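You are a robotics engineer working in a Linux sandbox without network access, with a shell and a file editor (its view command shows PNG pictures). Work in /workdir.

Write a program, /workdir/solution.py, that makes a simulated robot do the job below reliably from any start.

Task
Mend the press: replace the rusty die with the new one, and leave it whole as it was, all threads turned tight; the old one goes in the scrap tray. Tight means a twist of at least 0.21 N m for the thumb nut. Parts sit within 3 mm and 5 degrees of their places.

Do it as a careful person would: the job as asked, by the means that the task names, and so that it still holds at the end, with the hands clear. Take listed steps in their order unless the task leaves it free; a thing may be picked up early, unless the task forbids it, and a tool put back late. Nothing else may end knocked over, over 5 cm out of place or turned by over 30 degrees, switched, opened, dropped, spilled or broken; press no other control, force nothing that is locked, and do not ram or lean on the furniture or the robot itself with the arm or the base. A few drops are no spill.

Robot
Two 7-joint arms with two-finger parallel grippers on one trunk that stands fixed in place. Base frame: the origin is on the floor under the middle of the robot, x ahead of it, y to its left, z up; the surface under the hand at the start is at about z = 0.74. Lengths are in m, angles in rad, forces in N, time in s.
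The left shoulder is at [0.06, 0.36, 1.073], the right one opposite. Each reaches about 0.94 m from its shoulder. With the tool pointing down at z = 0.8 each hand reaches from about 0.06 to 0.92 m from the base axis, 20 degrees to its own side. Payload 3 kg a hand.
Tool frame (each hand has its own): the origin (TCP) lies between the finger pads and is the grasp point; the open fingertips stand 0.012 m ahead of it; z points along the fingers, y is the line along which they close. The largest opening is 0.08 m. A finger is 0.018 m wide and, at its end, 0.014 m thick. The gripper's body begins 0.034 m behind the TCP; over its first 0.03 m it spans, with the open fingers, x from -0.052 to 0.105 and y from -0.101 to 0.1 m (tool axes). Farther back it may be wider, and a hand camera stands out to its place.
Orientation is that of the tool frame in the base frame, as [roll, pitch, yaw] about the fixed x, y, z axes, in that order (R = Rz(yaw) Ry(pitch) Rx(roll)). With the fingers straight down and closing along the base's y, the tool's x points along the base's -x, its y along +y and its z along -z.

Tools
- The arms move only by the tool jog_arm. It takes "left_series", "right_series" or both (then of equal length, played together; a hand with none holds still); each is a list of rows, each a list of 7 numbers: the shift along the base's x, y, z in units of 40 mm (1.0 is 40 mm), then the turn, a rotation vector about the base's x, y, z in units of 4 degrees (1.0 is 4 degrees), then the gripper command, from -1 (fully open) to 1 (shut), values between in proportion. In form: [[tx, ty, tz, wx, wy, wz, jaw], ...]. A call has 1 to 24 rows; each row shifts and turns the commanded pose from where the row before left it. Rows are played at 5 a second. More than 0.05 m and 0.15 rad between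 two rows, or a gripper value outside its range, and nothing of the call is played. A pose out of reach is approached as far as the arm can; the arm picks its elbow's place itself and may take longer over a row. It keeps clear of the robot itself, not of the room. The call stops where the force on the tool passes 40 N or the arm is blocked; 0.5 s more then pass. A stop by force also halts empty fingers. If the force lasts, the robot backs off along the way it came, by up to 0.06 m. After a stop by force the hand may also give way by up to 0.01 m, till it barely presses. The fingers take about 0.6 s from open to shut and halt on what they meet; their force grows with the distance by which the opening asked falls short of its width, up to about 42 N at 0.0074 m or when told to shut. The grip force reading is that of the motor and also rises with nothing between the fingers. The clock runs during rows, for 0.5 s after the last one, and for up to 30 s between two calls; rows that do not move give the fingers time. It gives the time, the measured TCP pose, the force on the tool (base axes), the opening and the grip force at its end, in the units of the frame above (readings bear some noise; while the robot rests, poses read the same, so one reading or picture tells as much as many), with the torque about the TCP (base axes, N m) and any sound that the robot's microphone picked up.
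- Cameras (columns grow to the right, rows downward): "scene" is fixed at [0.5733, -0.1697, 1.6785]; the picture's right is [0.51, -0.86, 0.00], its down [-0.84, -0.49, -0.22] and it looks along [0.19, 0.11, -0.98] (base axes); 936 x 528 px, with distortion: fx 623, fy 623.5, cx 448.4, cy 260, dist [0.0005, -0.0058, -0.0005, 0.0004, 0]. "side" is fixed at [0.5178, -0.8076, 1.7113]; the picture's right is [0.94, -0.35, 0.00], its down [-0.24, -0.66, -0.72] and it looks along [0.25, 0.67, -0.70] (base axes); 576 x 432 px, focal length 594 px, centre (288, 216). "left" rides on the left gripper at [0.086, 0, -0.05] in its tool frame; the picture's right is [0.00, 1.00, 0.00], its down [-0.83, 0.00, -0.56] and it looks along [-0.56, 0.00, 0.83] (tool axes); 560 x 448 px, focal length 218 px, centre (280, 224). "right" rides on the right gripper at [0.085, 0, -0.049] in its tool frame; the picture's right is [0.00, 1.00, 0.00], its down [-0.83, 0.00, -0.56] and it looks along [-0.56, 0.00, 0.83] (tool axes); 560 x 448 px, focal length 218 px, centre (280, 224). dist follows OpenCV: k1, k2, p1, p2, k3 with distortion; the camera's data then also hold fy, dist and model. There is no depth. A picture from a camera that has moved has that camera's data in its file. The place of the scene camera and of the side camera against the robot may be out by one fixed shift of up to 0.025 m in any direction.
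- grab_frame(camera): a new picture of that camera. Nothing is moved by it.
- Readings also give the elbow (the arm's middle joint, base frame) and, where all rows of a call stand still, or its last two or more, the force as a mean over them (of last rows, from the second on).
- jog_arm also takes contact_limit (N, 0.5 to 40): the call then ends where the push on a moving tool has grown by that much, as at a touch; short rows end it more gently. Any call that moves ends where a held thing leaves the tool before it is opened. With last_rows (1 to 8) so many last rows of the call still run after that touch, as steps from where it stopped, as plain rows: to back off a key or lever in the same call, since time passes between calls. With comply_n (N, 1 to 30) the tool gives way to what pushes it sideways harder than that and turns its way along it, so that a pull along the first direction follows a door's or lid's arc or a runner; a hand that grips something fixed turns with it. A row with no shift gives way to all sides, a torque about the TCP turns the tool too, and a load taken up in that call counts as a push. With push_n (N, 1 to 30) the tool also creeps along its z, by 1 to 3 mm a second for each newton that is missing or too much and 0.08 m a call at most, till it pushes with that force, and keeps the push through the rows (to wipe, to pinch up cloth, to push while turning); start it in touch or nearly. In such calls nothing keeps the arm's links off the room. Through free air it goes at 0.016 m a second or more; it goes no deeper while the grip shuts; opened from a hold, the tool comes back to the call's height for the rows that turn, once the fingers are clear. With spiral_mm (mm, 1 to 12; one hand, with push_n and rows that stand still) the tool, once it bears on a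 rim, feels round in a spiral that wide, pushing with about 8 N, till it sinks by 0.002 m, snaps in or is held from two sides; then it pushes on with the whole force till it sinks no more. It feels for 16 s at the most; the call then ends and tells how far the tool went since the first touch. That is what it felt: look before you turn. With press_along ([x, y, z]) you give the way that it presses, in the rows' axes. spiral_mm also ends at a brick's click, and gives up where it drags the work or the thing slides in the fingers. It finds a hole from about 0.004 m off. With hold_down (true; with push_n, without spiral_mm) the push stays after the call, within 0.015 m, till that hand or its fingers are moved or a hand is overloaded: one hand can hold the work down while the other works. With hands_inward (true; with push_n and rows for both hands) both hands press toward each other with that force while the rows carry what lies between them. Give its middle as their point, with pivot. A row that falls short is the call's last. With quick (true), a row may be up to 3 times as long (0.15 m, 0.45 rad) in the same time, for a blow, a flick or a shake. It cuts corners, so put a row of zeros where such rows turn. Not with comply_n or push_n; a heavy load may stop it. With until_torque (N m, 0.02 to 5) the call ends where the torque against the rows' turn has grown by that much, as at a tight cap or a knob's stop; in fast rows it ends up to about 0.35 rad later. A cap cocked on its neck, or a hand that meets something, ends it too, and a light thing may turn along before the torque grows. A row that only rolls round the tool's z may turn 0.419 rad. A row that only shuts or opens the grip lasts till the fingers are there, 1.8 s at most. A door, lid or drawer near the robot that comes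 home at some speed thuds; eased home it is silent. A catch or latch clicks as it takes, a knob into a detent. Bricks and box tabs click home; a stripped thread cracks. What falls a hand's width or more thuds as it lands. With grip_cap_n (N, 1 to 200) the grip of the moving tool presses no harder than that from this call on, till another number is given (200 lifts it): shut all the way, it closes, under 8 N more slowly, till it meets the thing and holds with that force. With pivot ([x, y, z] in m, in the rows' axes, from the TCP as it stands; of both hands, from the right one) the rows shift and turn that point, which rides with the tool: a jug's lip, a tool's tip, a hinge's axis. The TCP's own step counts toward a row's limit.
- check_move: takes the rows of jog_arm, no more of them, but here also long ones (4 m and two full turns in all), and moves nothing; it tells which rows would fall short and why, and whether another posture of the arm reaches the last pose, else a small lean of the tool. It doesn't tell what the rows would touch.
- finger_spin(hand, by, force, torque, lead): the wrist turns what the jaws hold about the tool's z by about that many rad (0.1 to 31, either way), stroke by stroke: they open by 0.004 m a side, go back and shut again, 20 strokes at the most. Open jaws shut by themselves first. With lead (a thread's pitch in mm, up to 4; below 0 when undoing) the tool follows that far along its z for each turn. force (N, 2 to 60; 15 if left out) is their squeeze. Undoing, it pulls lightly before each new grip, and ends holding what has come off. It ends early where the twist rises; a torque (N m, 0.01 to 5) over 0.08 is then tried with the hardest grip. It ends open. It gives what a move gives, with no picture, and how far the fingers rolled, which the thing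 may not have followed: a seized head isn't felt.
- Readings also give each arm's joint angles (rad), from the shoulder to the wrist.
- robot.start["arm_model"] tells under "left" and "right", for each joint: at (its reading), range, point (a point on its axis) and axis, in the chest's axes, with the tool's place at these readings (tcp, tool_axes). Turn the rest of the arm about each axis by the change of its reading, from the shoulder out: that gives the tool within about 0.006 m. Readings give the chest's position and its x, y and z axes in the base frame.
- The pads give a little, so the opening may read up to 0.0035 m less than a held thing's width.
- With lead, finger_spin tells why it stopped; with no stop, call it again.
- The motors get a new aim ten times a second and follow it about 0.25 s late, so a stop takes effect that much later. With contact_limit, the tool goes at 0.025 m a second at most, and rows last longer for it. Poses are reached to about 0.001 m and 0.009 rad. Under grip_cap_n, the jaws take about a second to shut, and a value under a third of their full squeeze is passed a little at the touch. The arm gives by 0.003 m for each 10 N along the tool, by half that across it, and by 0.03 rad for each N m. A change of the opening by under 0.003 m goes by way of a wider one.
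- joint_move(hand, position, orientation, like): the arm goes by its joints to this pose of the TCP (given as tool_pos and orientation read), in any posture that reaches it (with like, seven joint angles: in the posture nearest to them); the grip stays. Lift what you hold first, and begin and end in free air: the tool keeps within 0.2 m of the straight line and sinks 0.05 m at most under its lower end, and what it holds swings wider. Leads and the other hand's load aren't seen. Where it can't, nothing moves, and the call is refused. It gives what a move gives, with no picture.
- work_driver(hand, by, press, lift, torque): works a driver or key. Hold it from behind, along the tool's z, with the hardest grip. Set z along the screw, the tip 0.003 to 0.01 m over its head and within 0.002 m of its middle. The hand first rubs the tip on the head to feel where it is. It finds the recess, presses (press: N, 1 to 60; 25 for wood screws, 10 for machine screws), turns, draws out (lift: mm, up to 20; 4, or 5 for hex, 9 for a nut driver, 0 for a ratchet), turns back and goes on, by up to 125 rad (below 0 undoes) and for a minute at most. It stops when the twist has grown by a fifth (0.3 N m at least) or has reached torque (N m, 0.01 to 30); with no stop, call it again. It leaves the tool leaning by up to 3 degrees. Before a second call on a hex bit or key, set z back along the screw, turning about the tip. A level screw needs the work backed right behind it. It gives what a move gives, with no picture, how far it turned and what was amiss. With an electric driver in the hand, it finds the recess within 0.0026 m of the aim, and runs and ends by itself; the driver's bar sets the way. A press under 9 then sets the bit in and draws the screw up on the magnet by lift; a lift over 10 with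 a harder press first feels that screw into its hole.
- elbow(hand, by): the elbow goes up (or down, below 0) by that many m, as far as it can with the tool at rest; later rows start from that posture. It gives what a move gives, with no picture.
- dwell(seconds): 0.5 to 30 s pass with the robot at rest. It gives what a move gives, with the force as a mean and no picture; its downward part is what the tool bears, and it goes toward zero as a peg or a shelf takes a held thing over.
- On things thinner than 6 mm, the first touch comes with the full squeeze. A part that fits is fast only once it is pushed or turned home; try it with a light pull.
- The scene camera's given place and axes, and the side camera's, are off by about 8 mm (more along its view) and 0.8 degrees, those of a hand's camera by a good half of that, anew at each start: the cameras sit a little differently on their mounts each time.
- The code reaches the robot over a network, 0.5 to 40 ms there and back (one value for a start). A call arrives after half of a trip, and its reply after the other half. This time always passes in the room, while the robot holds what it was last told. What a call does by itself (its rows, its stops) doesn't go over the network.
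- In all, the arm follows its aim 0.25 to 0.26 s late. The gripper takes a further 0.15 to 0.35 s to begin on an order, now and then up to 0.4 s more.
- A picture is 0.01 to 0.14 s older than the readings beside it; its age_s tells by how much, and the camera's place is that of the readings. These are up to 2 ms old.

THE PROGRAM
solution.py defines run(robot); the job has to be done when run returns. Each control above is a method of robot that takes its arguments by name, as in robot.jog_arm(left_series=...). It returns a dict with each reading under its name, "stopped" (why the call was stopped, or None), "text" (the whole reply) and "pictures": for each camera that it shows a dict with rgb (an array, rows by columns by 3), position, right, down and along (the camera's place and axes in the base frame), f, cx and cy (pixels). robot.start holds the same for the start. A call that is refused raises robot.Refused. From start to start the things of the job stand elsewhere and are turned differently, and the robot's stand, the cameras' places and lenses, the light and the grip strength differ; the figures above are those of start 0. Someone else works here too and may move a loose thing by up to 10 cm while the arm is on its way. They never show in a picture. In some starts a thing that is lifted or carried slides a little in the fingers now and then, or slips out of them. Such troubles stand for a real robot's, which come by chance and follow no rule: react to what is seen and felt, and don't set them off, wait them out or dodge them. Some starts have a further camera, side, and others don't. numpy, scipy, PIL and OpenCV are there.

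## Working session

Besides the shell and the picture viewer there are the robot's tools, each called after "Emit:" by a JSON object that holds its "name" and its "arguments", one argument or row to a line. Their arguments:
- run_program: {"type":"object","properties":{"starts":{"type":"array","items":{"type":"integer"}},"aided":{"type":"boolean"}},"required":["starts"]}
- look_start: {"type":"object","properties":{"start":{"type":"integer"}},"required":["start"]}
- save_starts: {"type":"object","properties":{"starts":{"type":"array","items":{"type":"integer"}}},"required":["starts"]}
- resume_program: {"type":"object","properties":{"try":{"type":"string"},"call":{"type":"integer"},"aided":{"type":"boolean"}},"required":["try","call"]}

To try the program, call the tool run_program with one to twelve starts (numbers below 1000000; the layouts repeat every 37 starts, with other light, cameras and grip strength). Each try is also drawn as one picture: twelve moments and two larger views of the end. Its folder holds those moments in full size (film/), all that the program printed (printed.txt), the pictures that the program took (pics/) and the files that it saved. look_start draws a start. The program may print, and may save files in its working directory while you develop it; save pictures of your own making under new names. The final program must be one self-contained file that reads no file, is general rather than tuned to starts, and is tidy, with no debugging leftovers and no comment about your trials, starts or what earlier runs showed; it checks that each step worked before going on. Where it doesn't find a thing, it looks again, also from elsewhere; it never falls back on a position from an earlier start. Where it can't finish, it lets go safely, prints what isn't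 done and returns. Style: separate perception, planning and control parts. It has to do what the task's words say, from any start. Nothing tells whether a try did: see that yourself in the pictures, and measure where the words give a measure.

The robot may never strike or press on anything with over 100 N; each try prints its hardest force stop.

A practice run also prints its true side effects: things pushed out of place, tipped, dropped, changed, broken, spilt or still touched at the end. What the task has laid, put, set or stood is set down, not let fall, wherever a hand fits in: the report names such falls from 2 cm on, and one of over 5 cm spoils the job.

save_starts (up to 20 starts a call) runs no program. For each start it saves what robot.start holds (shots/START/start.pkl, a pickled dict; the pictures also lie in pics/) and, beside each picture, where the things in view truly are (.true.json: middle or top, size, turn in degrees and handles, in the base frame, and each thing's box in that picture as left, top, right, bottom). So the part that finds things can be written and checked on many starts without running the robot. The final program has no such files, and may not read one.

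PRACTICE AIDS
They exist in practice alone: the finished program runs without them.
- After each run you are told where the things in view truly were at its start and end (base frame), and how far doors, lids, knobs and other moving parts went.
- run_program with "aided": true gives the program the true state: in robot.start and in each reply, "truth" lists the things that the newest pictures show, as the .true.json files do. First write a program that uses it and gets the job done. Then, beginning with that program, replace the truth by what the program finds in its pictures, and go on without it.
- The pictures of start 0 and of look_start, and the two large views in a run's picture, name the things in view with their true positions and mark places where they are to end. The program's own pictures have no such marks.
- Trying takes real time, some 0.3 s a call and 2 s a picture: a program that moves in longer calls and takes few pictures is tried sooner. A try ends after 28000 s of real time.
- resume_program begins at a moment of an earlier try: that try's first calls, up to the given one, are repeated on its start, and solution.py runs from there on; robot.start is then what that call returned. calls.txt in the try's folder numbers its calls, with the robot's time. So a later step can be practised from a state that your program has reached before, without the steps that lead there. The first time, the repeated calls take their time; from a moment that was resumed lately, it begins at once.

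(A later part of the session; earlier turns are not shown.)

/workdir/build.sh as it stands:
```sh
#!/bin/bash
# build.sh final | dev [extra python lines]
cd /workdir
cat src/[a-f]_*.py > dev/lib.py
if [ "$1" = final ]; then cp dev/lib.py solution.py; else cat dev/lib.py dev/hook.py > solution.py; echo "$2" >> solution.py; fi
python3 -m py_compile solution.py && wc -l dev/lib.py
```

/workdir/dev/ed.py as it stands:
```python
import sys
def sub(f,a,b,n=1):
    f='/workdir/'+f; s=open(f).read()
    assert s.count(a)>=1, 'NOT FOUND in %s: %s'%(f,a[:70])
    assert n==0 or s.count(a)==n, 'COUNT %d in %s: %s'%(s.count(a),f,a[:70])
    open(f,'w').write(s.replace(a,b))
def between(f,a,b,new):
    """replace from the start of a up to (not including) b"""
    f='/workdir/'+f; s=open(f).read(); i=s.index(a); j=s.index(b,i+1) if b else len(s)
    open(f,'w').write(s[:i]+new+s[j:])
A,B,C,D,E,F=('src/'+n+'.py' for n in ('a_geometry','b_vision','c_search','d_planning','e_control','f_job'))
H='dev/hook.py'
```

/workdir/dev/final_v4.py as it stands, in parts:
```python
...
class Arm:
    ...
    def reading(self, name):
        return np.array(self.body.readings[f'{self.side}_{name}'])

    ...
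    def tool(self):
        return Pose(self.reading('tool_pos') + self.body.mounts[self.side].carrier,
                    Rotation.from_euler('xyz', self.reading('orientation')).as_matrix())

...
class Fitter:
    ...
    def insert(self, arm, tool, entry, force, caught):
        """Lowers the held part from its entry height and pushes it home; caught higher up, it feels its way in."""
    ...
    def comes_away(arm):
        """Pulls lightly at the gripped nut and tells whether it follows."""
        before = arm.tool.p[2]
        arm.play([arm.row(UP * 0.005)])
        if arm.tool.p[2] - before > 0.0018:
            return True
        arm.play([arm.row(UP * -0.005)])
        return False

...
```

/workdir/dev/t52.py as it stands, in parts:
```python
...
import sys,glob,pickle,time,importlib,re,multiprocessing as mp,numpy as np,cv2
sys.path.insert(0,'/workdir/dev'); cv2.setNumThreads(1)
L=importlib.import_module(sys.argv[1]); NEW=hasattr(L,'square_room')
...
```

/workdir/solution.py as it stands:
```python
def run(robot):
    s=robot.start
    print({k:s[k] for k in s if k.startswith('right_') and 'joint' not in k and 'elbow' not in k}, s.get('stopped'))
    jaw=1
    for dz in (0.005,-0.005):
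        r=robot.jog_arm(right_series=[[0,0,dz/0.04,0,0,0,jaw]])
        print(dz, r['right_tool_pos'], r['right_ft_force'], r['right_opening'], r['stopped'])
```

```bash
cd /workdir && python3 - <<'E'
import sys; sys.path.insert(0,'/workdir/dev')
from ed import *
sub(F,'''        """Pulls lightly at the gripped nut and tells whether it follows."""
''','''        """Pulls lightly at the gripped nut and tells whether it follows: the hand rises, and nothing holds it back."""
''')
sub(F,'''        if arm.tool.p[2] - before > 0.0018:
''','''        if arm.tool.p[2] - before > 0.0018 and arm.reading('ft_force')[2] > -5:
''')
E
awk 'length>120{print FILENAME": "FNR}' src/*.py; ./build.sh final && cp solution.py dev/final_v5.py && diff dev/final_v4.py solution.py
```

```text
2167 dev/lib.py
1967c1967
<         """Pulls lightly at the gripped nut and tells whether it follows."""
---
>         """Pulls lightly at the gripped nut and tells whether it follows: the hand rises, and nothing holds it back."""
1970c1970
<         if arm.tool.p[2] - before > 0.0018:
---
>         if arm.tool.p[2] - before > 0.0018 and arm.reading('ft_force')[2] > -5:
```

Emit:
{"name": "run_program", "arguments": {
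  "starts": [1134,1135,1136,1137,1138,1139,1140,1141,1142,1143,1144,1145]
}}

```text
start 1134: the program ran to its end; ended at 670 s after 388 calls; force stops 0; side effects: none; picture: runs/057_start1134/film.png
truly, at the start (base frame, m): new die middle [0.841, -0.222, 0.753], turned -4.0 degrees; punch bridge middle [0.768, -0.215, 0.807], turned -90.0 degrees; thumb nut middle [0.768, -0.157, 0.815], turned -90.0 degrees; thumb nut middle [0.768, -0.273, 0.815], turned -90.0 degrees; rusty die middle [0.768, -0.215, 0.765], turned -90.0 degrees; former scrap top [0.828, 0.055, 0.744], turned -90.0 degrees; scrap tray middle [0.828, 0.055, 0.756], turned -90.0 degrees
truly, at the end (base frame, m): new die middle [0.768, -0.215, 0.765], turned 90.0 degrees; punch bridge middle [0.768, -0.215, 0.807], turned -90.0 degrees; thumb nut middle [0.768, -0.157, 0.815], turned -120.0 degrees; thumb nut middle [0.768, -0.273, 0.815], turned -145.0 degrees; rusty die middle [0.806, 0.053, 0.757], turned -10.0 degrees; former scrap top [0.828, 0.055, 0.744], turned -90.0 degrees; kitting block middle [0.818, -0.465, 0.749], turned -90.0 degrees
Done: the new die is in, both nuts are tight, and the rusty die is in the scrap tray.

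start 1135: the program ran to its end; ended at 777 s after 427 calls; force stops 0; side effects: none; picture: runs/057_start1135/film.png
truly, at the start (base frame, m): new die middle [0.851, 0.02, 0.753], turned -92.0 degrees; punch bridge middle [0.768, -0.015, 0.807], turned -90.0 degrees; thumb nut middle [0.768, 0.043, 0.815], turned -90.0 degrees; thumb nut middle [0.768, -0.073, 0.815], turned -90.0 degrees; rusty die middle [0.768, -0.015, 0.765], turned -90.0 degrees; former scrap top [0.828, 0.255, 0.744], turned -90.0 degrees; scrap tray middle [0.828, 0.255, 0.756], turned -90.0 degrees
truly, at the end (base frame, m): new die middle [0.768, -0.015, 0.765], turned -90.0 degrees; punch bridge middle [0.768, -0.015, 0.807], turned -90.0 degrees; thumb nut middle [0.768, 0.043, 0.815], turned -93.0 degrees; thumb nut middle [0.768, -0.073, 0.815], turned -92.0 degrees; rusty die middle [0.828, 0.252, 0.757], turned -150.0 degrees; former scrap top [0.828, 0.255, 0.744], turned -90.0 degrees
Trouble: the left thumb nut slipped out of the fingers.
Trouble: the new die slipped out of the fingers.
Done: the new die is in, both nuts are tight, and the rusty die is in the scrap tray.

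start 1136: the program ran to its end; ended at 641 s after 350 calls; force stops 0; side effects: none; picture: runs/057_start1136/film.png
truly, at the start (base frame, m): new die middle [0.675, 0.032, 0.753], turned -33.0 degrees; punch bridge middle [0.768, -0.015, 0.807], turned -90.0 degrees; thumb nut middle [0.768, 0.043, 0.815], turned -90.0 degrees; thumb nut middle [0.768, -0.073, 0.815], turned -90.0 degrees; rusty die middle [0.768, -0.015, 0.765], turned -90.0 degrees; former scrap top [0.828, 0.255, 0.744], turned -90.0 degrees; scrap tray middle [0.828, 0.255, 0.756], turned -90.0 degrees
truly, at the end (base frame, m): new die middle [0.768, -0.015, 0.765], turned 90.0 degrees; punch bridge middle [0.768, -0.015, 0.807], turned -90.0 degrees; thumb nut middle [0.768, 0.043, 0.815], turned -89.0 degrees; thumb nut middle [0.768, -0.073, 0.815], turned -53.0 degrees; rusty die middle [0.827, 0.253, 0.757], turned -50.0 degrees; former scrap top [0.828, 0.255, 0.744], turned -90.0 degrees
Done: the new die is in, both nuts are tight, and the rusty die is in the scrap tray.

start 1137: the program ran to its end; ended at 668 s after 373 calls; force stops 0; side effects: none; picture: runs/057_start1137/film.png
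truly, at the start (base frame, m): new die middle [0.676, -0.101, 0.753], turned -151.0 degrees; punch bridge middle [0.768, -0.015, 0.807], turned -90.0 degrees; thumb nut middle [0.768, 0.043, 0.815], turned -90.0 degrees; thumb nut middle [0.768, -0.073, 0.815], turned -90.0 degrees; rusty die middle [0.768, -0.015, 0.765], turned -90.0 degrees; former scrap top [0.828, 0.255, 0.744], turned -90.0 degrees
truly, at the end (base frame, m): new die middle [0.768, -0.015, 0.765], turned -90.0 degrees; punch bridge middle [0.768, -0.015, 0.807], turned -90.0 degrees; thumb nut middle [0.768, 0.043, 0.815], turned -99.0 degrees; thumb nut middle [0.768, -0.073, 0.815], turned -95.0 degrees; rusty die middle [0.827, 0.255, 0.757], turned -131.0 degrees; former scrap top [0.828, 0.255, 0.744], turned -90.0 degrees
Done: the new die is in, both nuts are tight, and the rusty die is in the scrap tray.

start 1138: the program ran to its end; ended at 663 s after 368 calls; force stops 0; side effects: none; picture: runs/057_start1138/film.png
truly, at the start (base frame, m): new die middle [0.878, -0.184, 0.753], turned 57.0 degrees; punch bridge middle [0.768, -0.015, 0.807], turned -90.0 degrees; thumb nut middle [0.768, 0.043, 0.815], turned -90.0 degrees; thumb nut middle [0.768, -0.073, 0.815], turned -90.0 degrees; rusty die middle [0.768, -0.015, 0.765], turned -90.0 degrees; former scrap top [0.828, 0.255, 0.744], turned -90.0 degrees; kitting block middle [0.818, -0.265, 0.749], turned -90.0 degrees
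truly, at the end (base frame, m): new die middle [0.768, -0.015, 0.765], turned 90.0 degrees; punch bridge middle [0.768, -0.015, 0.807], turned -90.0 degrees; thumb nut middle [0.768, 0.043, 0.815], turned -62.0 degrees; thumb nut middle [0.768, -0.073, 0.815], turned -44.0 degrees; rusty die middle [0.828, 0.255, 0.757], turned -90.0 degrees; former scrap top [0.828, 0.255, 0.744], turned -90.0 degrees
Done: the new die is in, both nuts are tight, and the rusty die is in the scrap tray.

start 1139: the program ran to its end; ended at 669 s after 366 calls; force stops 0; side effects: none; picture: runs/057_start1139/film.png
truly, at the start (base frame, m): new die middle [0.885, -0.254, 0.753], turned 46.0 degrees; punch bridge middle [0.768, -0.015, 0.807], turned -90.0 degrees; thumb nut middle [0.768, 0.043, 0.815], turned -90.0 degrees; thumb nut middle [0.768, -0.073, 0.815], turned -90.0 degrees; rusty die middle [0.768, -0.015, 0.765], turned -90.0 degrees; former scrap top [0.828, 0.255, 0.744], turned -90.0 degrees; kitting block middle [0.818, -0.265, 0.749], turned -90.0 degrees
truly, at the end (base frame, m): new die middle [0.768, -0.015, 0.765], turned 90.0 degrees; punch bridge middle [0.768, -0.015, 0.807], turned -90.0 degrees; thumb nut middle [0.768, 0.043, 0.815], turned -60.0 degrees; thumb nut middle [0.768, -0.073, 0.815], turned -32.0 degrees; rusty die middle [0.827, 0.254, 0.757], turned -90.0 degrees; former scrap top [0.828, 0.255, 0.744], turned -90.0 degrees
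Done: the new die is in, both nuts are tight, and the rusty die is in the scrap tray.

start 1140: the program ran to its end; ended at 707 s after 399 calls; force stops 0; side effects: none; picture: runs/057_start1140/film.png
truly, at the start (base frame, m): new die middle [0.687, -0.126, 0.753], turned -118.0 degrees; punch bridge middle [0.768, -0.015, 0.807], turned -90.0 degrees; thumb nut middle [0.768, 0.043, 0.815], turned -90.0 degrees; thumb nut middle [0.768, -0.073, 0.815], turned -90.0 degrees; rusty die middle [0.768, -0.015, 0.765], turned -90.0 degrees; former scrap top [0.828, 0.255, 0.744], turned -90.0 degrees; scrap tray middle [0.828, 0.255, 0.756], turned -90.0 degrees; kitting block middle [0.818, -0.265, 0.749], turned -90.0 degrees
truly, at the end (base frame, m): new die middle [0.768, -0.015, 0.765], turned -90.0 degrees; punch bridge middle [0.768, -0.015, 0.807], turned -90.0 degrees; thumb nut middle [0.768, 0.043, 0.815], turned -123.0 degrees; thumb nut middle [0.768, -0.073, 0.815], turned -122.0 degrees; rusty die middle [0.829, 0.255, 0.757], turned -112.0 degrees; former scrap top [0.828, 0.255, 0.744], turned -90.0 degrees
Trouble: the rusty die slipped out of the fingers.
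Trouble: the new die slipped out of the fingers.
Done: the new die is in, both nuts are tight, and the rusty die is in the scrap tray.

start 1141: the program ran to its end; ended at 721 s after 392 calls; force stops 0; side effects: none; picture: runs/057_start1141/film.png
truly, at the start (base frame, m): new die middle [0.837, -0.037, 0.76], turned -35.0 degrees; punch bridge middle [0.768, -0.115, 0.807], turned -90.0 degrees; thumb nut middle [0.768, -0.057, 0.815], turned -90.0 degrees; thumb nut middle [0.768, -0.173, 0.815], turned -90.0 degrees; rusty die middle [0.768, -0.115, 0.765], turned -90.0 degrees; former scrap top [0.828, 0.155, 0.744], turned -90.0 degrees; scrap tray middle [0.828, 0.155, 0.756], turned -90.0 degrees
truly, at the end (base frame, m): new die middle [0.768, -0.116, 0.765], turned -90.0 degrees; punch bridge middle [0.768, -0.115, 0.807], turned -90.0 degrees; thumb nut middle [0.768, -0.057, 0.815], turned 7.0 degrees; thumb nut middle [0.768, -0.173, 0.815], turned -65.0 degrees; rusty die middle [0.826, 0.155, 0.757], turned -90.0 degrees; former scrap top [0.828, 0.155, 0.744], turned -90.0 degrees; kitting block middle [0.818, -0.365, 0.749], turned -90.0 degrees
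Trouble: the right thumb nut slipped out of the fingers.
Trouble: the new die lay where no hand could take it.
Done: the new die is in, both nuts are tight, and the rusty die is in the scrap tray.

start 1142: the program ran to its end; ended at 676 s after 372 calls; force stops 0; side effects: none; picture: runs/057_start1142/film.png
truly, at the start (base frame, m): new die middle [0.703, -0.173, 0.753], turned -151.0 degrees; punch bridge middle [0.768, -0.015, 0.807], turned -90.0 degrees; thumb nut middle [0.768, 0.043, 0.815], turned -90.0 degrees; thumb nut middle [0.768, -0.073, 0.815], turned -90.0 degrees; rusty die middle [0.768, -0.015, 0.765], turned -90.0 degrees; former scrap top [0.828, 0.255, 0.744], turned -90.0 degrees; scrap tray middle [0.828, 0.255, 0.756], turned -90.0 degrees; kitting block middle [0.818, -0.265, 0.749], turned -90.0 degrees
truly, at the end (base frame, m): new die middle [0.768, -0.015, 0.765], turned -90.0 degrees; punch bridge middle [0.768, -0.015, 0.807], turned -90.0 degrees; thumb nut middle [0.768, 0.043, 0.815], turned -94.0 degrees; thumb nut middle [0.768, -0.073, 0.815], turned -168.0 degrees; rusty die middle [0.829, 0.255, 0.757], turned -90.0 degrees; former scrap top [0.828, 0.255, 0.744], turned -90.0 degrees
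Done: the new die is in, both nuts are tight, and the rusty die is in the scrap tray.

start 1143: the program ran to its end; ended at 717 s after 374 calls; force stops 0; side effects: none; picture: runs/057_start1143/film.png
truly, at the start (base frame, m): new die middle [0.861, -0.182, 0.753], turned 24.0 degrees; punch bridge middle [0.768, -0.065, 0.807], turned -90.0 degrees; thumb nut middle [0.768, -0.007, 0.815], turned -90.0 degrees; thumb nut middle [0.768, -0.123, 0.815], turned -90.0 degrees; rusty die middle [0.768, -0.065, 0.765], turned -90.0 degrees; former scrap top [0.828, 0.205, 0.744], turned -90.0 degrees; kitting block middle [0.818, -0.315, 0.749], turned -90.0 degrees; scrap tray middle [0.828, 0.205, 0.756], turned -90.0 degrees
truly, at the end (base frame, m): new die middle [0.768, -0.065, 0.765], turned 90.0 degrees; punch bridge middle [0.768, -0.065, 0.807], turned -90.0 degrees; thumb nut middle [0.768, -0.007, 0.815], turned -76.0 degrees; thumb nut middle [0.768, -0.123, 0.815], turned -30.0 degrees; rusty die middle [0.826, 0.205, 0.757], turned -90.0 degrees; former scrap top [0.828, 0.205, 0.744], turned -90.0 degrees; kitting block middle [0.818, -0.315, 0.749], turned -90.0 degrees
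Trouble: the bridge is not where it was.
Done: the new die is in, both nuts are tight, and the rusty die is in the scrap tray.

start 1144: the program ran to its end; ended at 630 s after 351 calls; force stops 0; side effects: none; picture: runs/057_start1144/film.png
truly, at the start (base frame, m): new die middle [0.822, -0.147, 0.753], turned 159.0 degrees; punch bridge middle [0.768, -0.015, 0.807], turned -90.0 degrees; thumb nut middle [0.768, 0.043, 0.815], turned -90.0 degrees; thumb nut middle [0.768, -0.073, 0.815], turned -90.0 degrees; rusty die middle [0.768, -0.015, 0.765], turned -90.0 degrees; former scrap top [0.828, 0.255, 0.744], turned -90.0 degrees; kitting block middle [0.818, -0.265, 0.749], turned -90.0 degrees
truly, at the end (base frame, m): new die middle [0.768, -0.015, 0.765], turned -90.0 degrees; punch bridge middle [0.768, -0.015, 0.807], turned -90.0 degrees; thumb nut middle [0.768, 0.043, 0.815], turned -41.0 degrees; thumb nut middle [0.768, -0.073, 0.815], turned -43.0 degrees; rusty die middle [0.825, 0.255, 0.757], turned -50.0 degrees; former scrap top [0.828, 0.255, 0.744], turned -90.0 degrees
Done: the new die is in, both nuts are tight, and the rusty die is in the scrap tray.

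start 1145: the program ran to its end; ended at 653 s after 346 calls; force stops 0; side effects: none; picture: runs/057_start1145/film.png
truly, at the start (base frame, m): new die middle [0.825, -0.153, 0.771], turned 55.0 degrees; punch bridge middle [0.768, 0.035, 0.807], turned -90.0 degrees; thumb nut middle [0.768, 0.093, 0.815], turned -90.0 degrees; thumb nut middle [0.768, -0.023, 0.815], turned -90.0 degrees; rusty die middle [0.768, 0.035, 0.765], turned -90.0 degrees; former scrap top [0.828, 0.305, 0.744], turned -90.0 degrees; scrap tray middle [0.828, 0.305, 0.756], turned -90.0 degrees
truly, at the end (base frame, m): new die middle [0.768, 0.035, 0.765], turned -90.0 degrees; punch bridge middle [0.768, 0.035, 0.807], turned -90.0 degrees; thumb nut middle [0.768, 0.093, 0.815], turned -81.0 degrees; thumb nut middle [0.768, -0.023, 0.815], turned -91.0 degrees; rusty die middle [0.826, 0.306, 0.757], turned -90.0 degrees; former scrap top [0.828, 0.305, 0.744], turned -90.0 degrees; scrap tray middle [0.828, 0.305, 0.756], turned -90.0 degrees
Done: the new die is in, both nuts are tight, and the rusty die is in the scrap tray.
```

Emit:
{"name": "run_program", "arguments": {
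  "starts": [1146,1147,1148,1149,1150,1151,1152,1153,1154,1155,1156,1157]
}}

```text
start 1146: the program ran to its end; ended at 656 s after 355 calls; force stops 0; side effects: none; picture: runs/058_start1146/film.png
truly, at the start (base frame, m): new die middle [0.809, -0.07, 0.753], turned 4.0 degrees; punch bridge middle [0.768, 0.085, 0.807], turned -90.0 degrees; thumb nut middle [0.768, 0.143, 0.815], turned -90.0 degrees; thumb nut middle [0.768, 0.027, 0.815], turned -90.0 degrees; rusty die middle [0.768, 0.085, 0.765], turned -90.0 degrees; former scrap top [0.828, 0.355, 0.744], turned -90.0 degrees; kitting block middle [0.818, -0.165, 0.749], turned -90.0 degrees; scrap tray middle [0.828, 0.355, 0.756], turned -90.0 degrees
truly, at the end (base frame, m): new die middle [0.768, 0.085, 0.765], turned -90.0 degrees; punch bridge middle [0.768, 0.085, 0.807], turned -90.0 degrees; thumb nut middle [0.768, 0.143, 0.815], turned -13.0 degrees; thumb nut middle [0.768, 0.027, 0.815], turned -33.0 degrees; rusty die middle [0.83, 0.354, 0.757], turned -90.0 degrees; former scrap top [0.828, 0.355, 0.744], turned -90.0 degrees; scrap tray middle [0.828, 0.355, 0.756], turned -90.0 degrees
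Trouble: the new die slipped out of the fingers.
Done: the new die is in, both nuts are tight, and the rusty die is in the scrap tray.

start 1147: the program ran to its end; ended at 671 s after 376 calls; force stops 0; side effects: none; picture: runs/058_start1147/film.png
truly, at the start (base frame, m): new die middle [0.838, -0.217, 0.758], turned -125.0 degrees; punch bridge middle [0.768, -0.115, 0.807], turned -90.0 degrees; thumb nut middle [0.768, -0.057, 0.815], turned -90.0 degrees; thumb nut middle [0.768, -0.173, 0.815], turned -90.0 degrees; rusty die middle [0.768, -0.115, 0.765], turned -90.0 degrees; former scrap top [0.828, 0.155, 0.744], turned -90.0 degrees; kitting block middle [0.818, -0.365, 0.749], turned -90.0 degrees; scrap tray middle [0.828, 0.155, 0.756], turned -90.0 degrees
truly, at the end (base frame, m): new die middle [0.768, -0.116, 0.765], turned -90.0 degrees; punch bridge middle [0.768, -0.115, 0.807], turned -90.0 degrees; thumb nut middle [0.768, -0.057, 0.815], turned -75.0 degrees; thumb nut middle [0.768, -0.173, 0.815], turned -63.0 degrees; rusty die middle [0.827, 0.155, 0.757], turned -110.0 degrees; former scrap top [0.828, 0.155, 0.744], turned -90.0 degrees; kitting block middle [0.818, -0.365, 0.749], turned -90.0 degrees
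Trouble: the left thumb nut slipped out of the fingers.
Done: the new die is in, both nuts are tight, and the rusty die is in the scrap tray.

start 1148: the program ran to its end; ended at 1053 s after 518 calls; force stops 0; side effects: none; picture: runs/058_start1148/film.png
truly, at the start (base frame, m): new die middle [0.699, -0.163, 0.753], turned 63.0 degrees; punch bridge middle [0.768, -0.015, 0.807], turned -90.0 degrees; thumb nut middle [0.768, 0.043, 0.815], turned -90.0 degrees; thumb nut middle [0.768, -0.073, 0.815], turned -90.0 degrees; rusty die middle [0.768, -0.015, 0.765], turned -90.0 degrees; former scrap top [0.828, 0.255, 0.744], turned -90.0 degrees; kitting block middle [0.818, -0.265, 0.749], turned -90.0 degrees; scrap tray middle [0.828, 0.255, 0.756], turned -90.0 degrees
truly, at the end (base frame, m): new die middle [0.768, -0.016, 0.765], turned -90.0 degrees; punch bridge middle [0.768, -0.015, 0.807], turned -90.0 degrees; thumb nut middle [0.768, 0.043, 0.815], turned -69.0 degrees; thumb nut middle [0.768, -0.073, 0.815], turned -133.0 degrees; rusty die middle [0.829, 0.254, 0.757], turned -8.0 degrees; former scrap top [0.828, 0.255, 0.744], turned -90.0 degrees
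Trouble: the bridge slipped out of the fingers.
Trouble: the new die slipped out of the fingers.
Trouble: the new die slipped out of the fingers.
Trouble: the bridge slipped out of the fingers.
Trouble: the bridge is not where it was.
Trouble: the bridge slipped out of the fingers.
Done: the new die is in, both nuts are tight, and the rusty die is in the scrap tray.

start 1149: the program ran to its end; ended at 669 s after 368 calls; force stops 0; side effects: none; picture: runs/058_start1149/film.png
truly, at the start (base frame, m): new die middle [0.742, -0.233, 0.771], turned -89.0 degrees; punch bridge middle [0.768, 0.035, 0.807], turned -90.0 degrees; thumb nut middle [0.768, 0.093, 0.815], turned -90.0 degrees; thumb nut middle [0.768, -0.023, 0.815], turned -90.0 degrees; rusty die middle [0.768, 0.035, 0.765], turned -90.0 degrees; former scrap top [0.828, 0.305, 0.744], turned -90.0 degrees; kitting block middle [0.767, -0.195, 0.749], turned -98.0 degrees; scrap tray middle [0.828, 0.305, 0.756], turned -90.0 degrees
truly, at the end (base frame, m): new die middle [0.768, 0.035, 0.765], turned 90.0 degrees; punch bridge middle [0.768, 0.035, 0.807], turned -90.0 degrees; thumb nut middle [0.768, 0.093, 0.815], turned -39.0 degrees; thumb nut middle [0.768, -0.023, 0.815], turned 89.0 degrees; rusty die middle [0.827, 0.305, 0.757], turned -90.0 degrees; former scrap top [0.828, 0.305, 0.744], turned -90.0 degrees; scrap tray middle [0.828, 0.305, 0.756], turned -90.0 degrees
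Trouble: the right thumb nut is not where it was.
Done: the new die is in, both nuts are tight, and the rusty die is in the scrap tray.

start 1150: the program ran to its end; ended at 638 s after 351 calls; force stops 0; side effects: none; picture: runs/058_start1150/film.png
truly, at the start (base frame, m): new die middle [0.726, -0.265, 0.753], turned -34.0 degrees; punch bridge middle [0.768, -0.115, 0.807], turned -90.0 degrees; thumb nut middle [0.768, -0.057, 0.815], turned -90.0 degrees; thumb nut middle [0.768, -0.173, 0.815], turned -90.0 degrees; rusty die middle [0.768, -0.115, 0.765], turned -90.0 degrees; former scrap top [0.828, 0.155, 0.744], turned -90.0 degrees; kitting block middle [0.818, -0.365, 0.749], turned -90.0 degrees; scrap tray middle [0.828, 0.155, 0.756], turned -90.0 degrees
truly, at the end (base frame, m): new die middle [0.768, -0.115, 0.765], turned -90.0 degrees; punch bridge middle [0.768, -0.115, 0.807], turned -90.0 degrees; thumb nut middle [0.768, -0.057, 0.815], turned -79.0 degrees; thumb nut middle [0.768, -0.173, 0.815], turned -8.0 degrees; rusty die middle [0.826, 0.154, 0.757], turned -90.0 degrees; former scrap top [0.828, 0.155, 0.744], turned -90.0 degrees; kitting block middle [0.818, -0.365, 0.749], turned -90.0 degrees
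Done: the new die is in, both nuts are tight, and the rusty die is in the scrap tray.

start 1151: the program ran to its end; ended at 634 s after 342 calls; force stops 0; side effects: none; picture: runs/058_start1151/film.png
truly, at the start (base frame, m): new die middle [0.676, -0.063, 0.753], turned 25.0 degrees; punch bridge middle [0.768, 0.035, 0.807], turned -90.0 degrees; thumb nut middle [0.768, 0.093, 0.815], turned -90.0 degrees; thumb nut middle [0.768, -0.023, 0.815], turned -90.0 degrees; rusty die middle [0.768, 0.035, 0.765], turned -90.0 degrees; former scrap top [0.828, 0.305, 0.744], turned -90.0 degrees; kitting block middle [0.818, -0.215, 0.749], turned -90.0 degrees; scrap tray middle [0.828, 0.305, 0.756], turned -90.0 degrees
truly, at the end (base frame, m): punch bridge middle [0.768, 0.035, 0.807], turned -90.0 degrees; thumb nut middle [0.768, 0.093, 0.815], turned -63.0 degrees; thumb nut middle [0.768, -0.023, 0.815], turned -52.0 degrees; rusty die middle [0.828, 0.304, 0.757], turned -90.0 degrees; former scrap top [0.828, 0.305, 0.744], turned -90.0 degrees; scrap tray middle [0.828, 0.305, 0.756], turned -90.0 degrees
Done: the new die is in, both nuts are tight, and the rusty die is in the scrap tray.

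start 1152: the program ran to its end; ended at 709 s after 387 calls; force stops 0; side effects: none; picture: runs/058_start1152/film.png
truly, at the start (base frame, m): new die middle [0.862, 0.002, 0.753], turned 91.0 degrees; punch bridge middle [0.768, -0.065, 0.807], turned -90.0 degrees; thumb nut middle [0.768, -0.007, 0.815], turned -90.0 degrees; thumb nut middle [0.768, -0.123, 0.815], turned -90.0 degrees; rusty die middle [0.768, -0.065, 0.765], turned -90.0 degrees; former scrap top [0.828, 0.205, 0.744], turned -90.0 degrees; scrap tray middle [0.828, 0.205, 0.756], turned -90.0 degrees; kitting block middle [0.818, -0.315, 0.749], turned -90.0 degrees
truly, at the end (base frame, m): new die middle [0.768, -0.065, 0.765], turned -90.0 degrees; punch bridge middle [0.768, -0.066, 0.807], turned -90.0 degrees; thumb nut middle [0.768, -0.007, 0.815], turned -34.0 degrees; thumb nut middle [0.768, -0.123, 0.815], turned -117.0 degrees; rusty die middle [0.826, 0.205, 0.757], turned -90.0 degrees; former scrap top [0.828, 0.205, 0.744], turned -90.0 degrees; kitting block middle [0.818, -0.315, 0.749], turned -90.0 degrees
Trouble: the new die is not where it was.
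Done: the new die is in, both nuts are tight, and the rusty die is in the scrap tray.

start 1153: the program ran to its end; ended at 659 s after 354 calls; force stops 0; side effects: none; picture: runs/058_start1153/film.png
truly, at the start (base frame, m): new die middle [0.876, -0.146, 0.753], turned 53.0 degrees; punch bridge middle [0.768, -0.115, 0.807], turned -90.0 degrees; thumb nut middle [0.768, -0.057, 0.815], turned -90.0 degrees; thumb nut middle [0.768, -0.173, 0.815], turned -90.0 degrees; rusty die middle [0.768, -0.115, 0.765], turned -90.0 degrees; former scrap top [0.828, 0.155, 0.744], turned -90.0 degrees; scrap tray middle [0.828, 0.155, 0.756], turned -90.0 degrees
truly, at the end (base frame, m): new die middle [0.768, -0.115, 0.765], turned 90.0 degrees; punch bridge middle [0.768, -0.115, 0.807], turned -90.0 degrees; thumb nut middle [0.768, -0.057, 0.815], turned -80.0 degrees; thumb nut middle [0.768, -0.173, 0.815], turned -56.0 degrees; rusty die middle [0.828, 0.156, 0.757], turned -90.0 degrees; former scrap top [0.828, 0.155, 0.744], turned -90.0 degrees; kitting block middle [0.818, -0.365, 0.749], turned -90.0 degrees
Done: the new die is in, both nuts are tight, and the rusty die is in the scrap tray.

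start 1154: the program ran to its end; ended at 676 s after 363 calls; force stops 0; side effects: none; picture: runs/058_start1154/film.png
truly, at the start (base frame, m): new die middle [0.693, -0.142, 0.753], turned 30.0 degrees; punch bridge middle [0.768, 0.035, 0.807], turned -90.0 degrees; thumb nut middle [0.768, 0.093, 0.815], turned -90.0 degrees; thumb nut middle [0.768, -0.023, 0.815], turned -90.0 degrees; rusty die middle [0.768, 0.035, 0.765], turned -90.0 degrees; former scrap top [0.828, 0.305, 0.744], turned -90.0 degrees; kitting block middle [0.818, -0.215, 0.749], turned -90.0 degrees
truly, at the end (base frame, m): new die middle [0.768, 0.035, 0.765], turned 90.0 degrees; punch bridge middle [0.768, 0.035, 0.807], turned -90.0 degrees; thumb nut middle [0.768, 0.093, 0.815], turned -66.0 degrees; thumb nut middle [0.768, -0.023, 0.815], turned 0.0 degrees; rusty die middle [0.828, 0.305, 0.757], turned -90.0 degrees; former scrap top [0.828, 0.305, 0.744], turned -90.0 degrees; scrap tray middle [0.828, 0.305, 0.756], turned -90.0 degrees
Trouble: the new die slipped out of the fingers.
Done: the new die is in, both nuts are tight, and the rusty die is in the scrap tray.

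start 1155: the program ran to its end; ended at 656 s after 355 calls; force stops 0; side effects: none; picture: runs/058_start1155/film.png
truly, at the start (base frame, m): new die middle [0.8, -0.148, 0.753], turned 13.0 degrees; punch bridge middle [0.768, -0.015, 0.807], turned -90.0 degrees; thumb nut middle [0.768, 0.043, 0.815], turned -90.0 degrees; thumb nut middle [0.768, -0.073, 0.815], turned -90.0 degrees; rusty die middle [0.768, -0.015, 0.765], turned -90.0 degrees; former scrap top [0.828, 0.255, 0.744], turned -90.0 degrees; scrap tray middle [0.828, 0.255, 0.756], turned -90.0 degrees; kitting block middle [0.818, -0.265, 0.749], turned -90.0 degrees
truly, at the end (base frame, m): new die middle [0.768, -0.015, 0.765], turned 90.0 degrees; punch bridge middle [0.768, -0.015, 0.807], turned -90.0 degrees; thumb nut middle [0.768, 0.043, 0.815], turned -49.0 degrees; thumb nut middle [0.768, -0.073, 0.815], turned -82.0 degrees; rusty die middle [0.827, 0.255, 0.757], turned -90.0 degrees; former scrap top [0.828, 0.255, 0.744], turned -90.0 degrees
Done: the new die is in, both nuts are tight, and the rusty die is in the scrap tray.

start 1156: the program ran to its end; ended at 651 s after 352 calls; force stops 0; side effects: none; picture: runs/058_start1156/film.png
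truly, at the start (base frame, m): new die middle [0.671, -0.03, 0.753], turned -122.0 degrees; punch bridge middle [0.768, 0.035, 0.807], turned -90.0 degrees; thumb nut middle [0.768, 0.093, 0.815], turned -90.0 degrees; thumb nut middle [0.768, -0.023, 0.815], turned -90.0 degrees; rusty die middle [0.768, 0.035, 0.765], turned -90.0 degrees; former scrap top [0.828, 0.305, 0.744], turned -90.0 degrees; scrap tray middle [0.828, 0.305, 0.756], turned -90.0 degrees; kitting block middle [0.818, -0.215, 0.749], turned -90.0 degrees
truly, at the end (base frame, m): new die middle [0.768, 0.035, 0.765], turned 90.0 degrees; punch bridge middle [0.768, 0.035, 0.807], turned -90.0 degrees; thumb nut middle [0.768, 0.093, 0.815], turned -80.0 degrees; thumb nut middle [0.768, -0.023, 0.815], turned -74.0 degrees; rusty die middle [0.828, 0.304, 0.757], turned -90.0 degrees; former scrap top [0.828, 0.305, 0.744], turned -90.0 degrees; scrap tray middle [0.828, 0.305, 0.756], turned -90.0 degrees
Done: the new die is in, both nuts are tight, and the rusty die is in the scrap tray.

start 1157: the program ran to its end; ended at 703 s after 386 calls; force stops 0; side effects: none; picture: runs/058_start1157/film.png
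truly, at the start (base frame, m): new die middle [0.718, -0.231, 0.753], turned -98.0 degrees; punch bridge middle [0.768, -0.065, 0.807], turned -90.0 degrees; thumb nut middle [0.768, -0.007, 0.815], turned -90.0 degrees; thumb nut middle [0.768, -0.123, 0.815], turned -90.0 degrees; rusty die middle [0.768, -0.065, 0.765], turned -90.0 degrees; former scrap top [0.828, 0.205, 0.744], turned -90.0 degrees; kitting block middle [0.818, -0.315, 0.749], turned -90.0 degrees; scrap tray middle [0.828, 0.205, 0.756], turned -90.0 degrees
truly, at the end (base frame, m): new die middle [0.768, -0.065, 0.765], turned -90.0 degrees; punch bridge middle [0.768, -0.066, 0.807], turned -90.0 degrees; thumb nut middle [0.768, -0.007, 0.815], turned 153.0 degrees; thumb nut middle [0.768, -0.123, 0.815], turned -97.0 degrees; rusty die middle [0.828, 0.206, 0.757], turned -90.0 degrees; former scrap top [0.828, 0.205, 0.744], turned -90.0 degrees; kitting block middle [0.818, -0.315, 0.749], turned -90.0 degrees
Trouble: the bridge slipped out of the fingers.
Trouble: the fingers shut to 0 mm, not to 30 mm.
Done: the new die is in, both nuts are tight, and the rusty die is in the scrap tray.
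```

Emit:
{"name": "run_program", "arguments": {
  "starts": [1158,1159,1160,1161,1162,1163,1164,1165,1166,1167,1168,1169]
}}

```text
start 1158: the program ran to its end; ended at 730 s after 408 calls; force stops 0; side effects: none; picture: runs/059_start1158/film.png
truly, at the start (base frame, m): new die middle [0.746, -0.08, 0.753], turned -129.0 degrees; punch bridge middle [0.768, 0.085, 0.807], turned -90.0 degrees; thumb nut middle [0.768, 0.143, 0.815], turned -90.0 degrees; thumb nut middle [0.768, 0.027, 0.815], turned -90.0 degrees; rusty die middle [0.768, 0.085, 0.765], turned -90.0 degrees; former scrap top [0.828, 0.355, 0.744], turned -90.0 degrees; kitting block middle [0.818, -0.165, 0.749], turned -90.0 degrees
truly, at the end (base frame, m): new die middle [0.768, 0.084, 0.765], turned 90.0 degrees; punch bridge middle [0.768, 0.085, 0.807], turned -90.0 degrees; thumb nut middle [0.768, 0.143, 0.815], turned 115.0 degrees; thumb nut middle [0.768, 0.027, 0.815], turned -17.0 degrees; rusty die middle [0.827, 0.356, 0.757], turned -90.0 degrees; former scrap top [0.828, 0.355, 0.744], turned -90.0 degrees; scrap tray middle [0.828, 0.355, 0.756], turned -90.0 degrees
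Trouble: the left thumb nut slipped out of the fingers.
Trouble: the new die slipped out of the fingers.
Trouble: the right thumb nut is not where it was.
Done: the new die is in, both nuts are tight, and the rusty die is in the scrap tray.

start 1159: the program ran to its end; ended at 740 s after 403 calls; force stops 0; side effects: none; picture: runs/059_start1159/film.png
truly, at the start (base frame, m): new die middle [0.699, -0.224, 0.753], turned 46.0 degrees; punch bridge middle [0.768, -0.015, 0.807], turned -90.0 degrees; thumb nut middle [0.768, 0.043, 0.815], turned -90.0 degrees; thumb nut middle [0.768, -0.073, 0.815], turned -90.0 degrees; rusty die middle [0.768, -0.015, 0.765], turned -90.0 degrees; former scrap top [0.828, 0.255, 0.744], turned -90.0 degrees; scrap tray middle [0.828, 0.255, 0.756], turned -90.0 degrees; kitting block middle [0.818, -0.265, 0.749], turned -90.0 degrees
truly, at the end (base frame, m): new die middle [0.768, -0.015, 0.765], turned 90.0 degrees; punch bridge middle [0.768, -0.015, 0.807], turned -90.0 degrees; thumb nut middle [0.768, 0.043, 0.815], turned -89.0 degrees; thumb nut middle [0.768, -0.073, 0.815], turned -135.0 degrees; rusty die middle [0.828, 0.256, 0.757], turned -50.0 degrees; former scrap top [0.828, 0.255, 0.744], turned -90.0 degrees
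Trouble: the bridge slipped out of the fingers.
Trouble: the right thumb nut is not where it was.
Trouble: the right thumb nut slipped out of the fingers.
Done: the new die is in, both nuts are tight, and the rusty die is in the scrap tray.

start 1160: the program ran to its end; ended at 714 s after 376 calls; force stops 0; side effects: none; picture: runs/059_start1160/film.png
truly, at the start (base frame, m): new die middle [0.859, -0.068, 0.753], turned -164.0 degrees; punch bridge middle [0.768, 0.035, 0.807], turned -90.0 degrees; thumb nut middle [0.768, 0.093, 0.815], turned -90.0 degrees; thumb nut middle [0.768, -0.023, 0.815], turned -90.0 degrees; rusty die middle [0.768, 0.035, 0.765], turned -90.0 degrees; former scrap top [0.828, 0.305, 0.744], turned -90.0 degrees; kitting block middle [0.818, -0.215, 0.749], turned -90.0 degrees
truly, at the end (base frame, m): new die middle [0.768, 0.035, 0.765], turned 90.0 degrees; punch bridge middle [0.768, 0.035, 0.807], turned -90.0 degrees; thumb nut middle [0.768, 0.093, 0.815], turned -40.0 degrees; thumb nut middle [0.768, -0.023, 0.815], turned -114.0 degrees; rusty die middle [0.829, 0.306, 0.757], turned -90.0 degrees; former scrap top [0.828, 0.305, 0.744], turned -90.0 degrees; scrap tray middle [0.828, 0.305, 0.756], turned -90.0 degrees
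Trouble: the rusty die slipped out of the fingers.
Trouble: the new die slipped out of the fingers.
Done: the new die is in, both nuts are tight, and the rusty die is in the scrap tray.

start 1161: the program ran to its end; ended at 538 s after 272 calls; force stops 0; side effects: none; picture: runs/059_start1161/film.png
truly, at the start (base frame, m): new die middle [0.829, -0.144, 0.753], turned -166.0 degrees; punch bridge middle [0.768, -0.015, 0.807], turned -90.0 degrees; thumb nut middle [0.768, 0.043, 0.815], turned -90.0 degrees; thumb nut middle [0.768, -0.073, 0.815], turned -90.0 degrees; rusty die middle [0.768, -0.015, 0.765], turned -90.0 degrees; former scrap top [0.828, 0.255, 0.744], turned -90.0 degrees; kitting block middle [0.818, -0.265, 0.749], turned -90.0 degrees
truly, at the end (base frame, m): new die middle [0.725, -0.177, 0.762], turned 160.0 degrees; punch bridge middle [0.707, -0.32, 0.773], turned -90.0 degrees; thumb nut middle [0.722, 0.115, 0.747], turned -34.0 degrees; thumb nut middle [0.694, -0.178, 0.747], turned -62.0 degrees; rusty die middle [0.824, 0.257, 0.757], turned -87.0 degrees; former scrap top [0.828, 0.255, 0.744], turned -90.0 degrees
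Trouble: the right thumb nut slipped out of the fingers.
Trouble: the left thumb nut slipped out of the fingers.
Trouble: the rusty die slipped out of the fingers.
Trouble: the hand met something on its way to a grasp.
Trouble: the new die slipped out of the fingers.
Trouble: a move was refused: row 3 steps farther than a row can; nothing moved.
Trouble: a move was refused: row 1 steps farther than a row can; nothing moved.
Trouble: a move was refused: row 3 steps farther than a row can; nothing moved.
Trouble: a move was refused: row 3 steps farther than a row can; nothing moved.
Stopped: the hands do not come free. Not done: fit the new die; put the bridge back; screw the right thumb nut on tight; screw the left thumb nut on tight.

start 1162: the program ran to its end; ended at 655 s after 373 calls; force stops 0; side effects: none; picture: runs/059_start1162/film.png
truly, at the start (base frame, m): new die middle [0.883, -0.303, 0.753], turned -46.0 degrees; punch bridge middle [0.768, -0.015, 0.807], turned -90.0 degrees; thumb nut middle [0.768, 0.043, 0.815], turned -90.0 degrees; thumb nut middle [0.768, -0.073, 0.815], turned -90.0 degrees; rusty die middle [0.768, -0.015, 0.765], turned -90.0 degrees; former scrap top [0.828, 0.255, 0.744], turned -90.0 degrees; scrap tray middle [0.828, 0.255, 0.756], turned -90.0 degrees; kitting block middle [0.818, -0.265, 0.749], turned -90.0 degrees
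truly, at the end (base frame, m): new die middle [0.768, -0.015, 0.765], turned -91.0 degrees; punch bridge middle [0.768, -0.015, 0.807], turned -90.0 degrees; thumb nut middle [0.768, 0.043, 0.815], turned -119.0 degrees; thumb nut middle [0.768, -0.073, 0.815], turned -99.0 degrees; rusty die middle [0.827, 0.256, 0.757], turned -50.0 degrees; former scrap top [0.828, 0.255, 0.744], turned -90.0 degrees
Done: the new die is in, both nuts are tight, and the rusty die is in the scrap tray.

start 1163: the program ran to its end; ended at 635 s after 367 calls; force stops 0; side effects: none; picture: runs/059_start1163/film.png
truly, at the start (base frame, m): new die middle [0.773, -0.344, 0.753], turned -4.0 degrees; punch bridge middle [0.768, -0.015, 0.807], turned -90.0 degrees; thumb nut middle [0.768, 0.043, 0.815], turned -90.0 degrees; thumb nut middle [0.768, -0.073, 0.815], turned -90.0 degrees; rusty die middle [0.768, -0.015, 0.765], turned -90.0 degrees; former scrap top [0.828, 0.255, 0.744], turned -90.0 degrees; kitting block middle [0.818, -0.265, 0.749], turned -90.0 degrees; scrap tray middle [0.828, 0.255, 0.756], turned -90.0 degrees
truly, at the end (base frame, m): new die middle [0.768, -0.016, 0.765], turned 90.0 degrees; punch bridge middle [0.768, -0.015, 0.807], turned -90.0 degrees; thumb nut middle [0.768, 0.043, 0.815], turned -74.0 degrees; thumb nut middle [0.768, -0.073, 0.815], turned -92.0 degrees; rusty die middle [0.828, 0.256, 0.757], turned -90.0 degrees; former scrap top [0.828, 0.255, 0.744], turned -90.0 degrees
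Done: the new die is in, both nuts are tight, and the rusty die is in the scrap tray.

start 1164: the program ran to its end; ended at 639 s after 356 calls; force stops 0; side effects: none; picture: runs/059_start1164/film.png
truly, at the start (base frame, m): new die middle [0.685, 0.025, 0.753], turned 45.0 degrees; punch bridge middle [0.768, -0.015, 0.807], turned -90.0 degrees; thumb nut middle [0.768, 0.043, 0.815], turned -90.0 degrees; thumb nut middle [0.768, -0.073, 0.815], turned -90.0 degrees; rusty die middle [0.768, -0.015, 0.765], turned -90.0 degrees; former scrap top [0.828, 0.255, 0.744], turned -90.0 degrees; scrap tray middle [0.828, 0.255, 0.756], turned -90.0 degrees; kitting block middle [0.818, -0.265, 0.749], turned -90.0 degrees
truly, at the end (base frame, m): new die middle [0.768, -0.016, 0.765], turned 90.0 degrees; punch bridge middle [0.768, -0.015, 0.807], turned -90.0 degrees; thumb nut middle [0.768, 0.043, 0.815], turned -50.0 degrees; thumb nut middle [0.768, -0.073, 0.815], turned -77.0 degrees; rusty die middle [0.827, 0.255, 0.757], turned -50.0 degrees; former scrap top [0.828, 0.255, 0.744], turned -90.0 degrees
Done: the new die is in, both nuts are tight, and the rusty die is in the scrap tray.

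start 1165: the program ran to its end; ended at 645 s after 369 calls; force stops 0; side effects: none; picture: runs/059_start1165/film.png
truly, at the start (base frame, m): new die middle [0.727, -0.187, 0.753], turned -5.0 degrees; punch bridge middle [0.768, -0.015, 0.807], turned -90.0 degrees; thumb nut middle [0.768, 0.043, 0.815], turned -90.0 degrees; thumb nut middle [0.768, -0.073, 0.815], turned -90.0 degrees; rusty die middle [0.768, -0.015, 0.765], turned -90.0 degrees; former scrap top [0.828, 0.255, 0.744], turned -90.0 degrees; kitting block middle [0.791, -0.239, 0.749], turned -77.0 degrees; scrap tray middle [0.828, 0.255, 0.756], turned -90.0 degrees
truly, at the end (base frame, m): punch bridge middle [0.768, -0.015, 0.807], turned -90.0 degrees; thumb nut middle [0.768, 0.043, 0.815], turned -93.0 degrees; thumb nut middle [0.768, -0.073, 0.815], turned -123.0 degrees; rusty die middle [0.831, 0.256, 0.757], turned -90.0 degrees; former scrap top [0.828, 0.255, 0.744], turned -90.0 degrees
Done: the new die is in, both nuts are tight, and the rusty die is in the scrap tray.

start 1166: the program ran to its end; ended at 671 s after 364 calls; force stops 0; side effects: none; picture: runs/059_start1166/film.png
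truly, at the start (base frame, m): new die middle [0.699, -0.208, 0.753], turned -165.0 degrees; punch bridge middle [0.768, -0.015, 0.807], turned -90.0 degrees; thumb nut middle [0.768, 0.043, 0.815], turned -90.0 degrees; thumb nut middle [0.768, -0.073, 0.815], turned -90.0 degrees; rusty die middle [0.768, -0.015, 0.765], turned -90.0 degrees; former scrap top [0.828, 0.255, 0.744], turned -90.0 degrees; kitting block middle [0.818, -0.265, 0.749], turned -90.0 degrees
truly, at the end (base frame, m): new die middle [0.768, -0.015, 0.765], turned -90.0 degrees; punch bridge middle [0.768, -0.015, 0.807], turned -90.0 degrees; thumb nut middle [0.768, 0.043, 0.815], turned -64.0 degrees; thumb nut middle [0.768, -0.073, 0.815], turned -5.0 degrees; rusty die middle [0.827, 0.255, 0.757], turned -90.0 degrees; former scrap top [0.828, 0.255, 0.744], turned -90.0 degrees
Done: the new die is in, both nuts are tight, and the rusty die is in the scrap tray.

start 1167: the program ran to its end; ended at 647 s after 351 calls; force stops 0; side effects: none; picture: runs/059_start1167/film.png
truly, at the start (base frame, m): new die middle [0.725, -0.204, 0.753], turned -14.0 degrees; punch bridge middle [0.768, -0.015, 0.807], turned -90.0 degrees; thumb nut middle [0.768, 0.043, 0.815], turned -90.0 degrees; thumb nut middle [0.768, -0.073, 0.815], turned -90.0 degrees; rusty die middle [0.768, -0.015, 0.765], turned -90.0 degrees; former scrap top [0.828, 0.255, 0.744], turned -90.0 degrees; scrap tray middle [0.828, 0.255, 0.756], turned -90.0 degrees
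truly, at the end (base frame, m): new die middle [0.768, -0.015, 0.765], turned 90.0 degrees; punch bridge middle [0.768, -0.015, 0.807], turned -90.0 degrees; thumb nut middle [0.768, 0.043, 0.815], turned -39.0 degrees; thumb nut middle [0.768, -0.073, 0.815], turned -36.0 degrees; rusty die middle [0.826, 0.254, 0.757], turned -130.0 degrees; former scrap top [0.828, 0.255, 0.744], turned -90.0 degrees
Done: the new die is in, both nuts are tight, and the rusty die is in the scrap tray.

start 1168: the program ran to its end; ended at 683 s after 380 calls; force stops 0; side effects: none; picture: runs/059_start1168/film.png
truly, at the start (base frame, m): new die middle [0.691, -0.169, 0.753], turned 145.0 degrees; punch bridge middle [0.768, -0.115, 0.807], turned -90.0 degrees; thumb nut middle [0.768, -0.057, 0.815], turned -90.0 degrees; thumb nut middle [0.768, -0.173, 0.815], turned -90.0 degrees; rusty die middle [0.768, -0.115, 0.765], turned -90.0 degrees; former scrap top [0.828, 0.155, 0.744], turned -90.0 degrees; scrap tray middle [0.828, 0.155, 0.756], turned -90.0 degrees; kitting block middle [0.818, -0.365, 0.749], turned -90.0 degrees
truly, at the end (base frame, m): new die middle [0.768, -0.115, 0.765], turned 90.0 degrees; punch bridge middle [0.768, -0.115, 0.807], turned -90.0 degrees; thumb nut middle [0.768, -0.057, 0.815], turned -80.0 degrees; thumb nut middle [0.768, -0.173, 0.815], turned -44.0 degrees; rusty die middle [0.827, 0.157, 0.757], turned -89.0 degrees; former scrap top [0.828, 0.155, 0.744], turned -90.0 degrees; kitting block middle [0.818, -0.365, 0.749], turned -90.0 degrees
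Trouble: the bridge slipped out of the fingers.
Done: the new die is in, both nuts are tight, and the rusty die is in the scrap tray.

start 1169: the program ran to its end; ended at 633 s after 347 calls; force stops 0; side effects: none; picture: runs/059_start1169/film.png
truly, at the start (base frame, m): new die middle [0.9, -0.315, 0.753], turned -160.0 degrees; punch bridge middle [0.768, -0.015, 0.807], turned -90.0 degrees; thumb nut middle [0.768, 0.043, 0.815], turned -90.0 degrees; thumb nut middle [0.768, -0.073, 0.815], turned -90.0 degrees; rusty die middle [0.768, -0.015, 0.765], turned -90.0 degrees; former scrap top [0.828, 0.255, 0.744], turned -90.0 degrees; kitting block middle [0.818, -0.265, 0.749], turned -90.0 degrees; scrap tray middle [0.828, 0.255, 0.756], turned -90.0 degrees
truly, at the end (base frame, m): new die middle [0.768, -0.015, 0.765], turned -90.0 degrees; punch bridge middle [0.768, -0.015, 0.807], turned -90.0 degrees; thumb nut middle [0.768, 0.043, 0.815], turned -40.0 degrees; thumb nut middle [0.768, -0.073, 0.815], turned -95.0 degrees; rusty die middle [0.827, 0.254, 0.757], turned -150.0 degrees; former scrap top [0.828, 0.255, 0.744], turned -90.0 degrees
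Done: the new die is in, both nuts are tight, and the rusty die is in the scrap tray.
```

Emit:
{"name": "run_program", "arguments": {
  "starts": [1170]
}}

```text
start 1170: the program ran to its end; ended at 654 s after 366 calls; force stops 0; side effects: none; picture: runs/060_start1170/film.png
truly, at the start (base frame, m): new die middle [0.753, -0.173, 0.753], turned -145.0 degrees; punch bridge middle [0.768, -0.015, 0.807], turned -90.0 degrees; thumb nut middle [0.768, 0.043, 0.815], turned -90.0 degrees; thumb nut middle [0.768, -0.073, 0.815], turned -90.0 degrees; rusty die middle [0.768, -0.015, 0.765], turned -90.0 degrees; former scrap top [0.828, 0.255, 0.744], turned -90.0 degrees
truly, at the end (base frame, m): new die middle [0.768, -0.015, 0.765], turned -90.0 degrees; punch bridge middle [0.768, -0.015, 0.807], turned -90.0 degrees; thumb nut middle [0.768, 0.043, 0.815], turned -73.0 degrees; thumb nut middle [0.768, -0.073, 0.815], turned -7.0 degrees; rusty die middle [0.827, 0.255, 0.757], turned -90.0 degrees; former scrap top [0.828, 0.255, 0.744], turned -90.0 degrees
Trouble: the bridge slipped out of the fingers.
Done: the new die is in, both nuts are tight, and the rusty die is in the scrap tray.
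```

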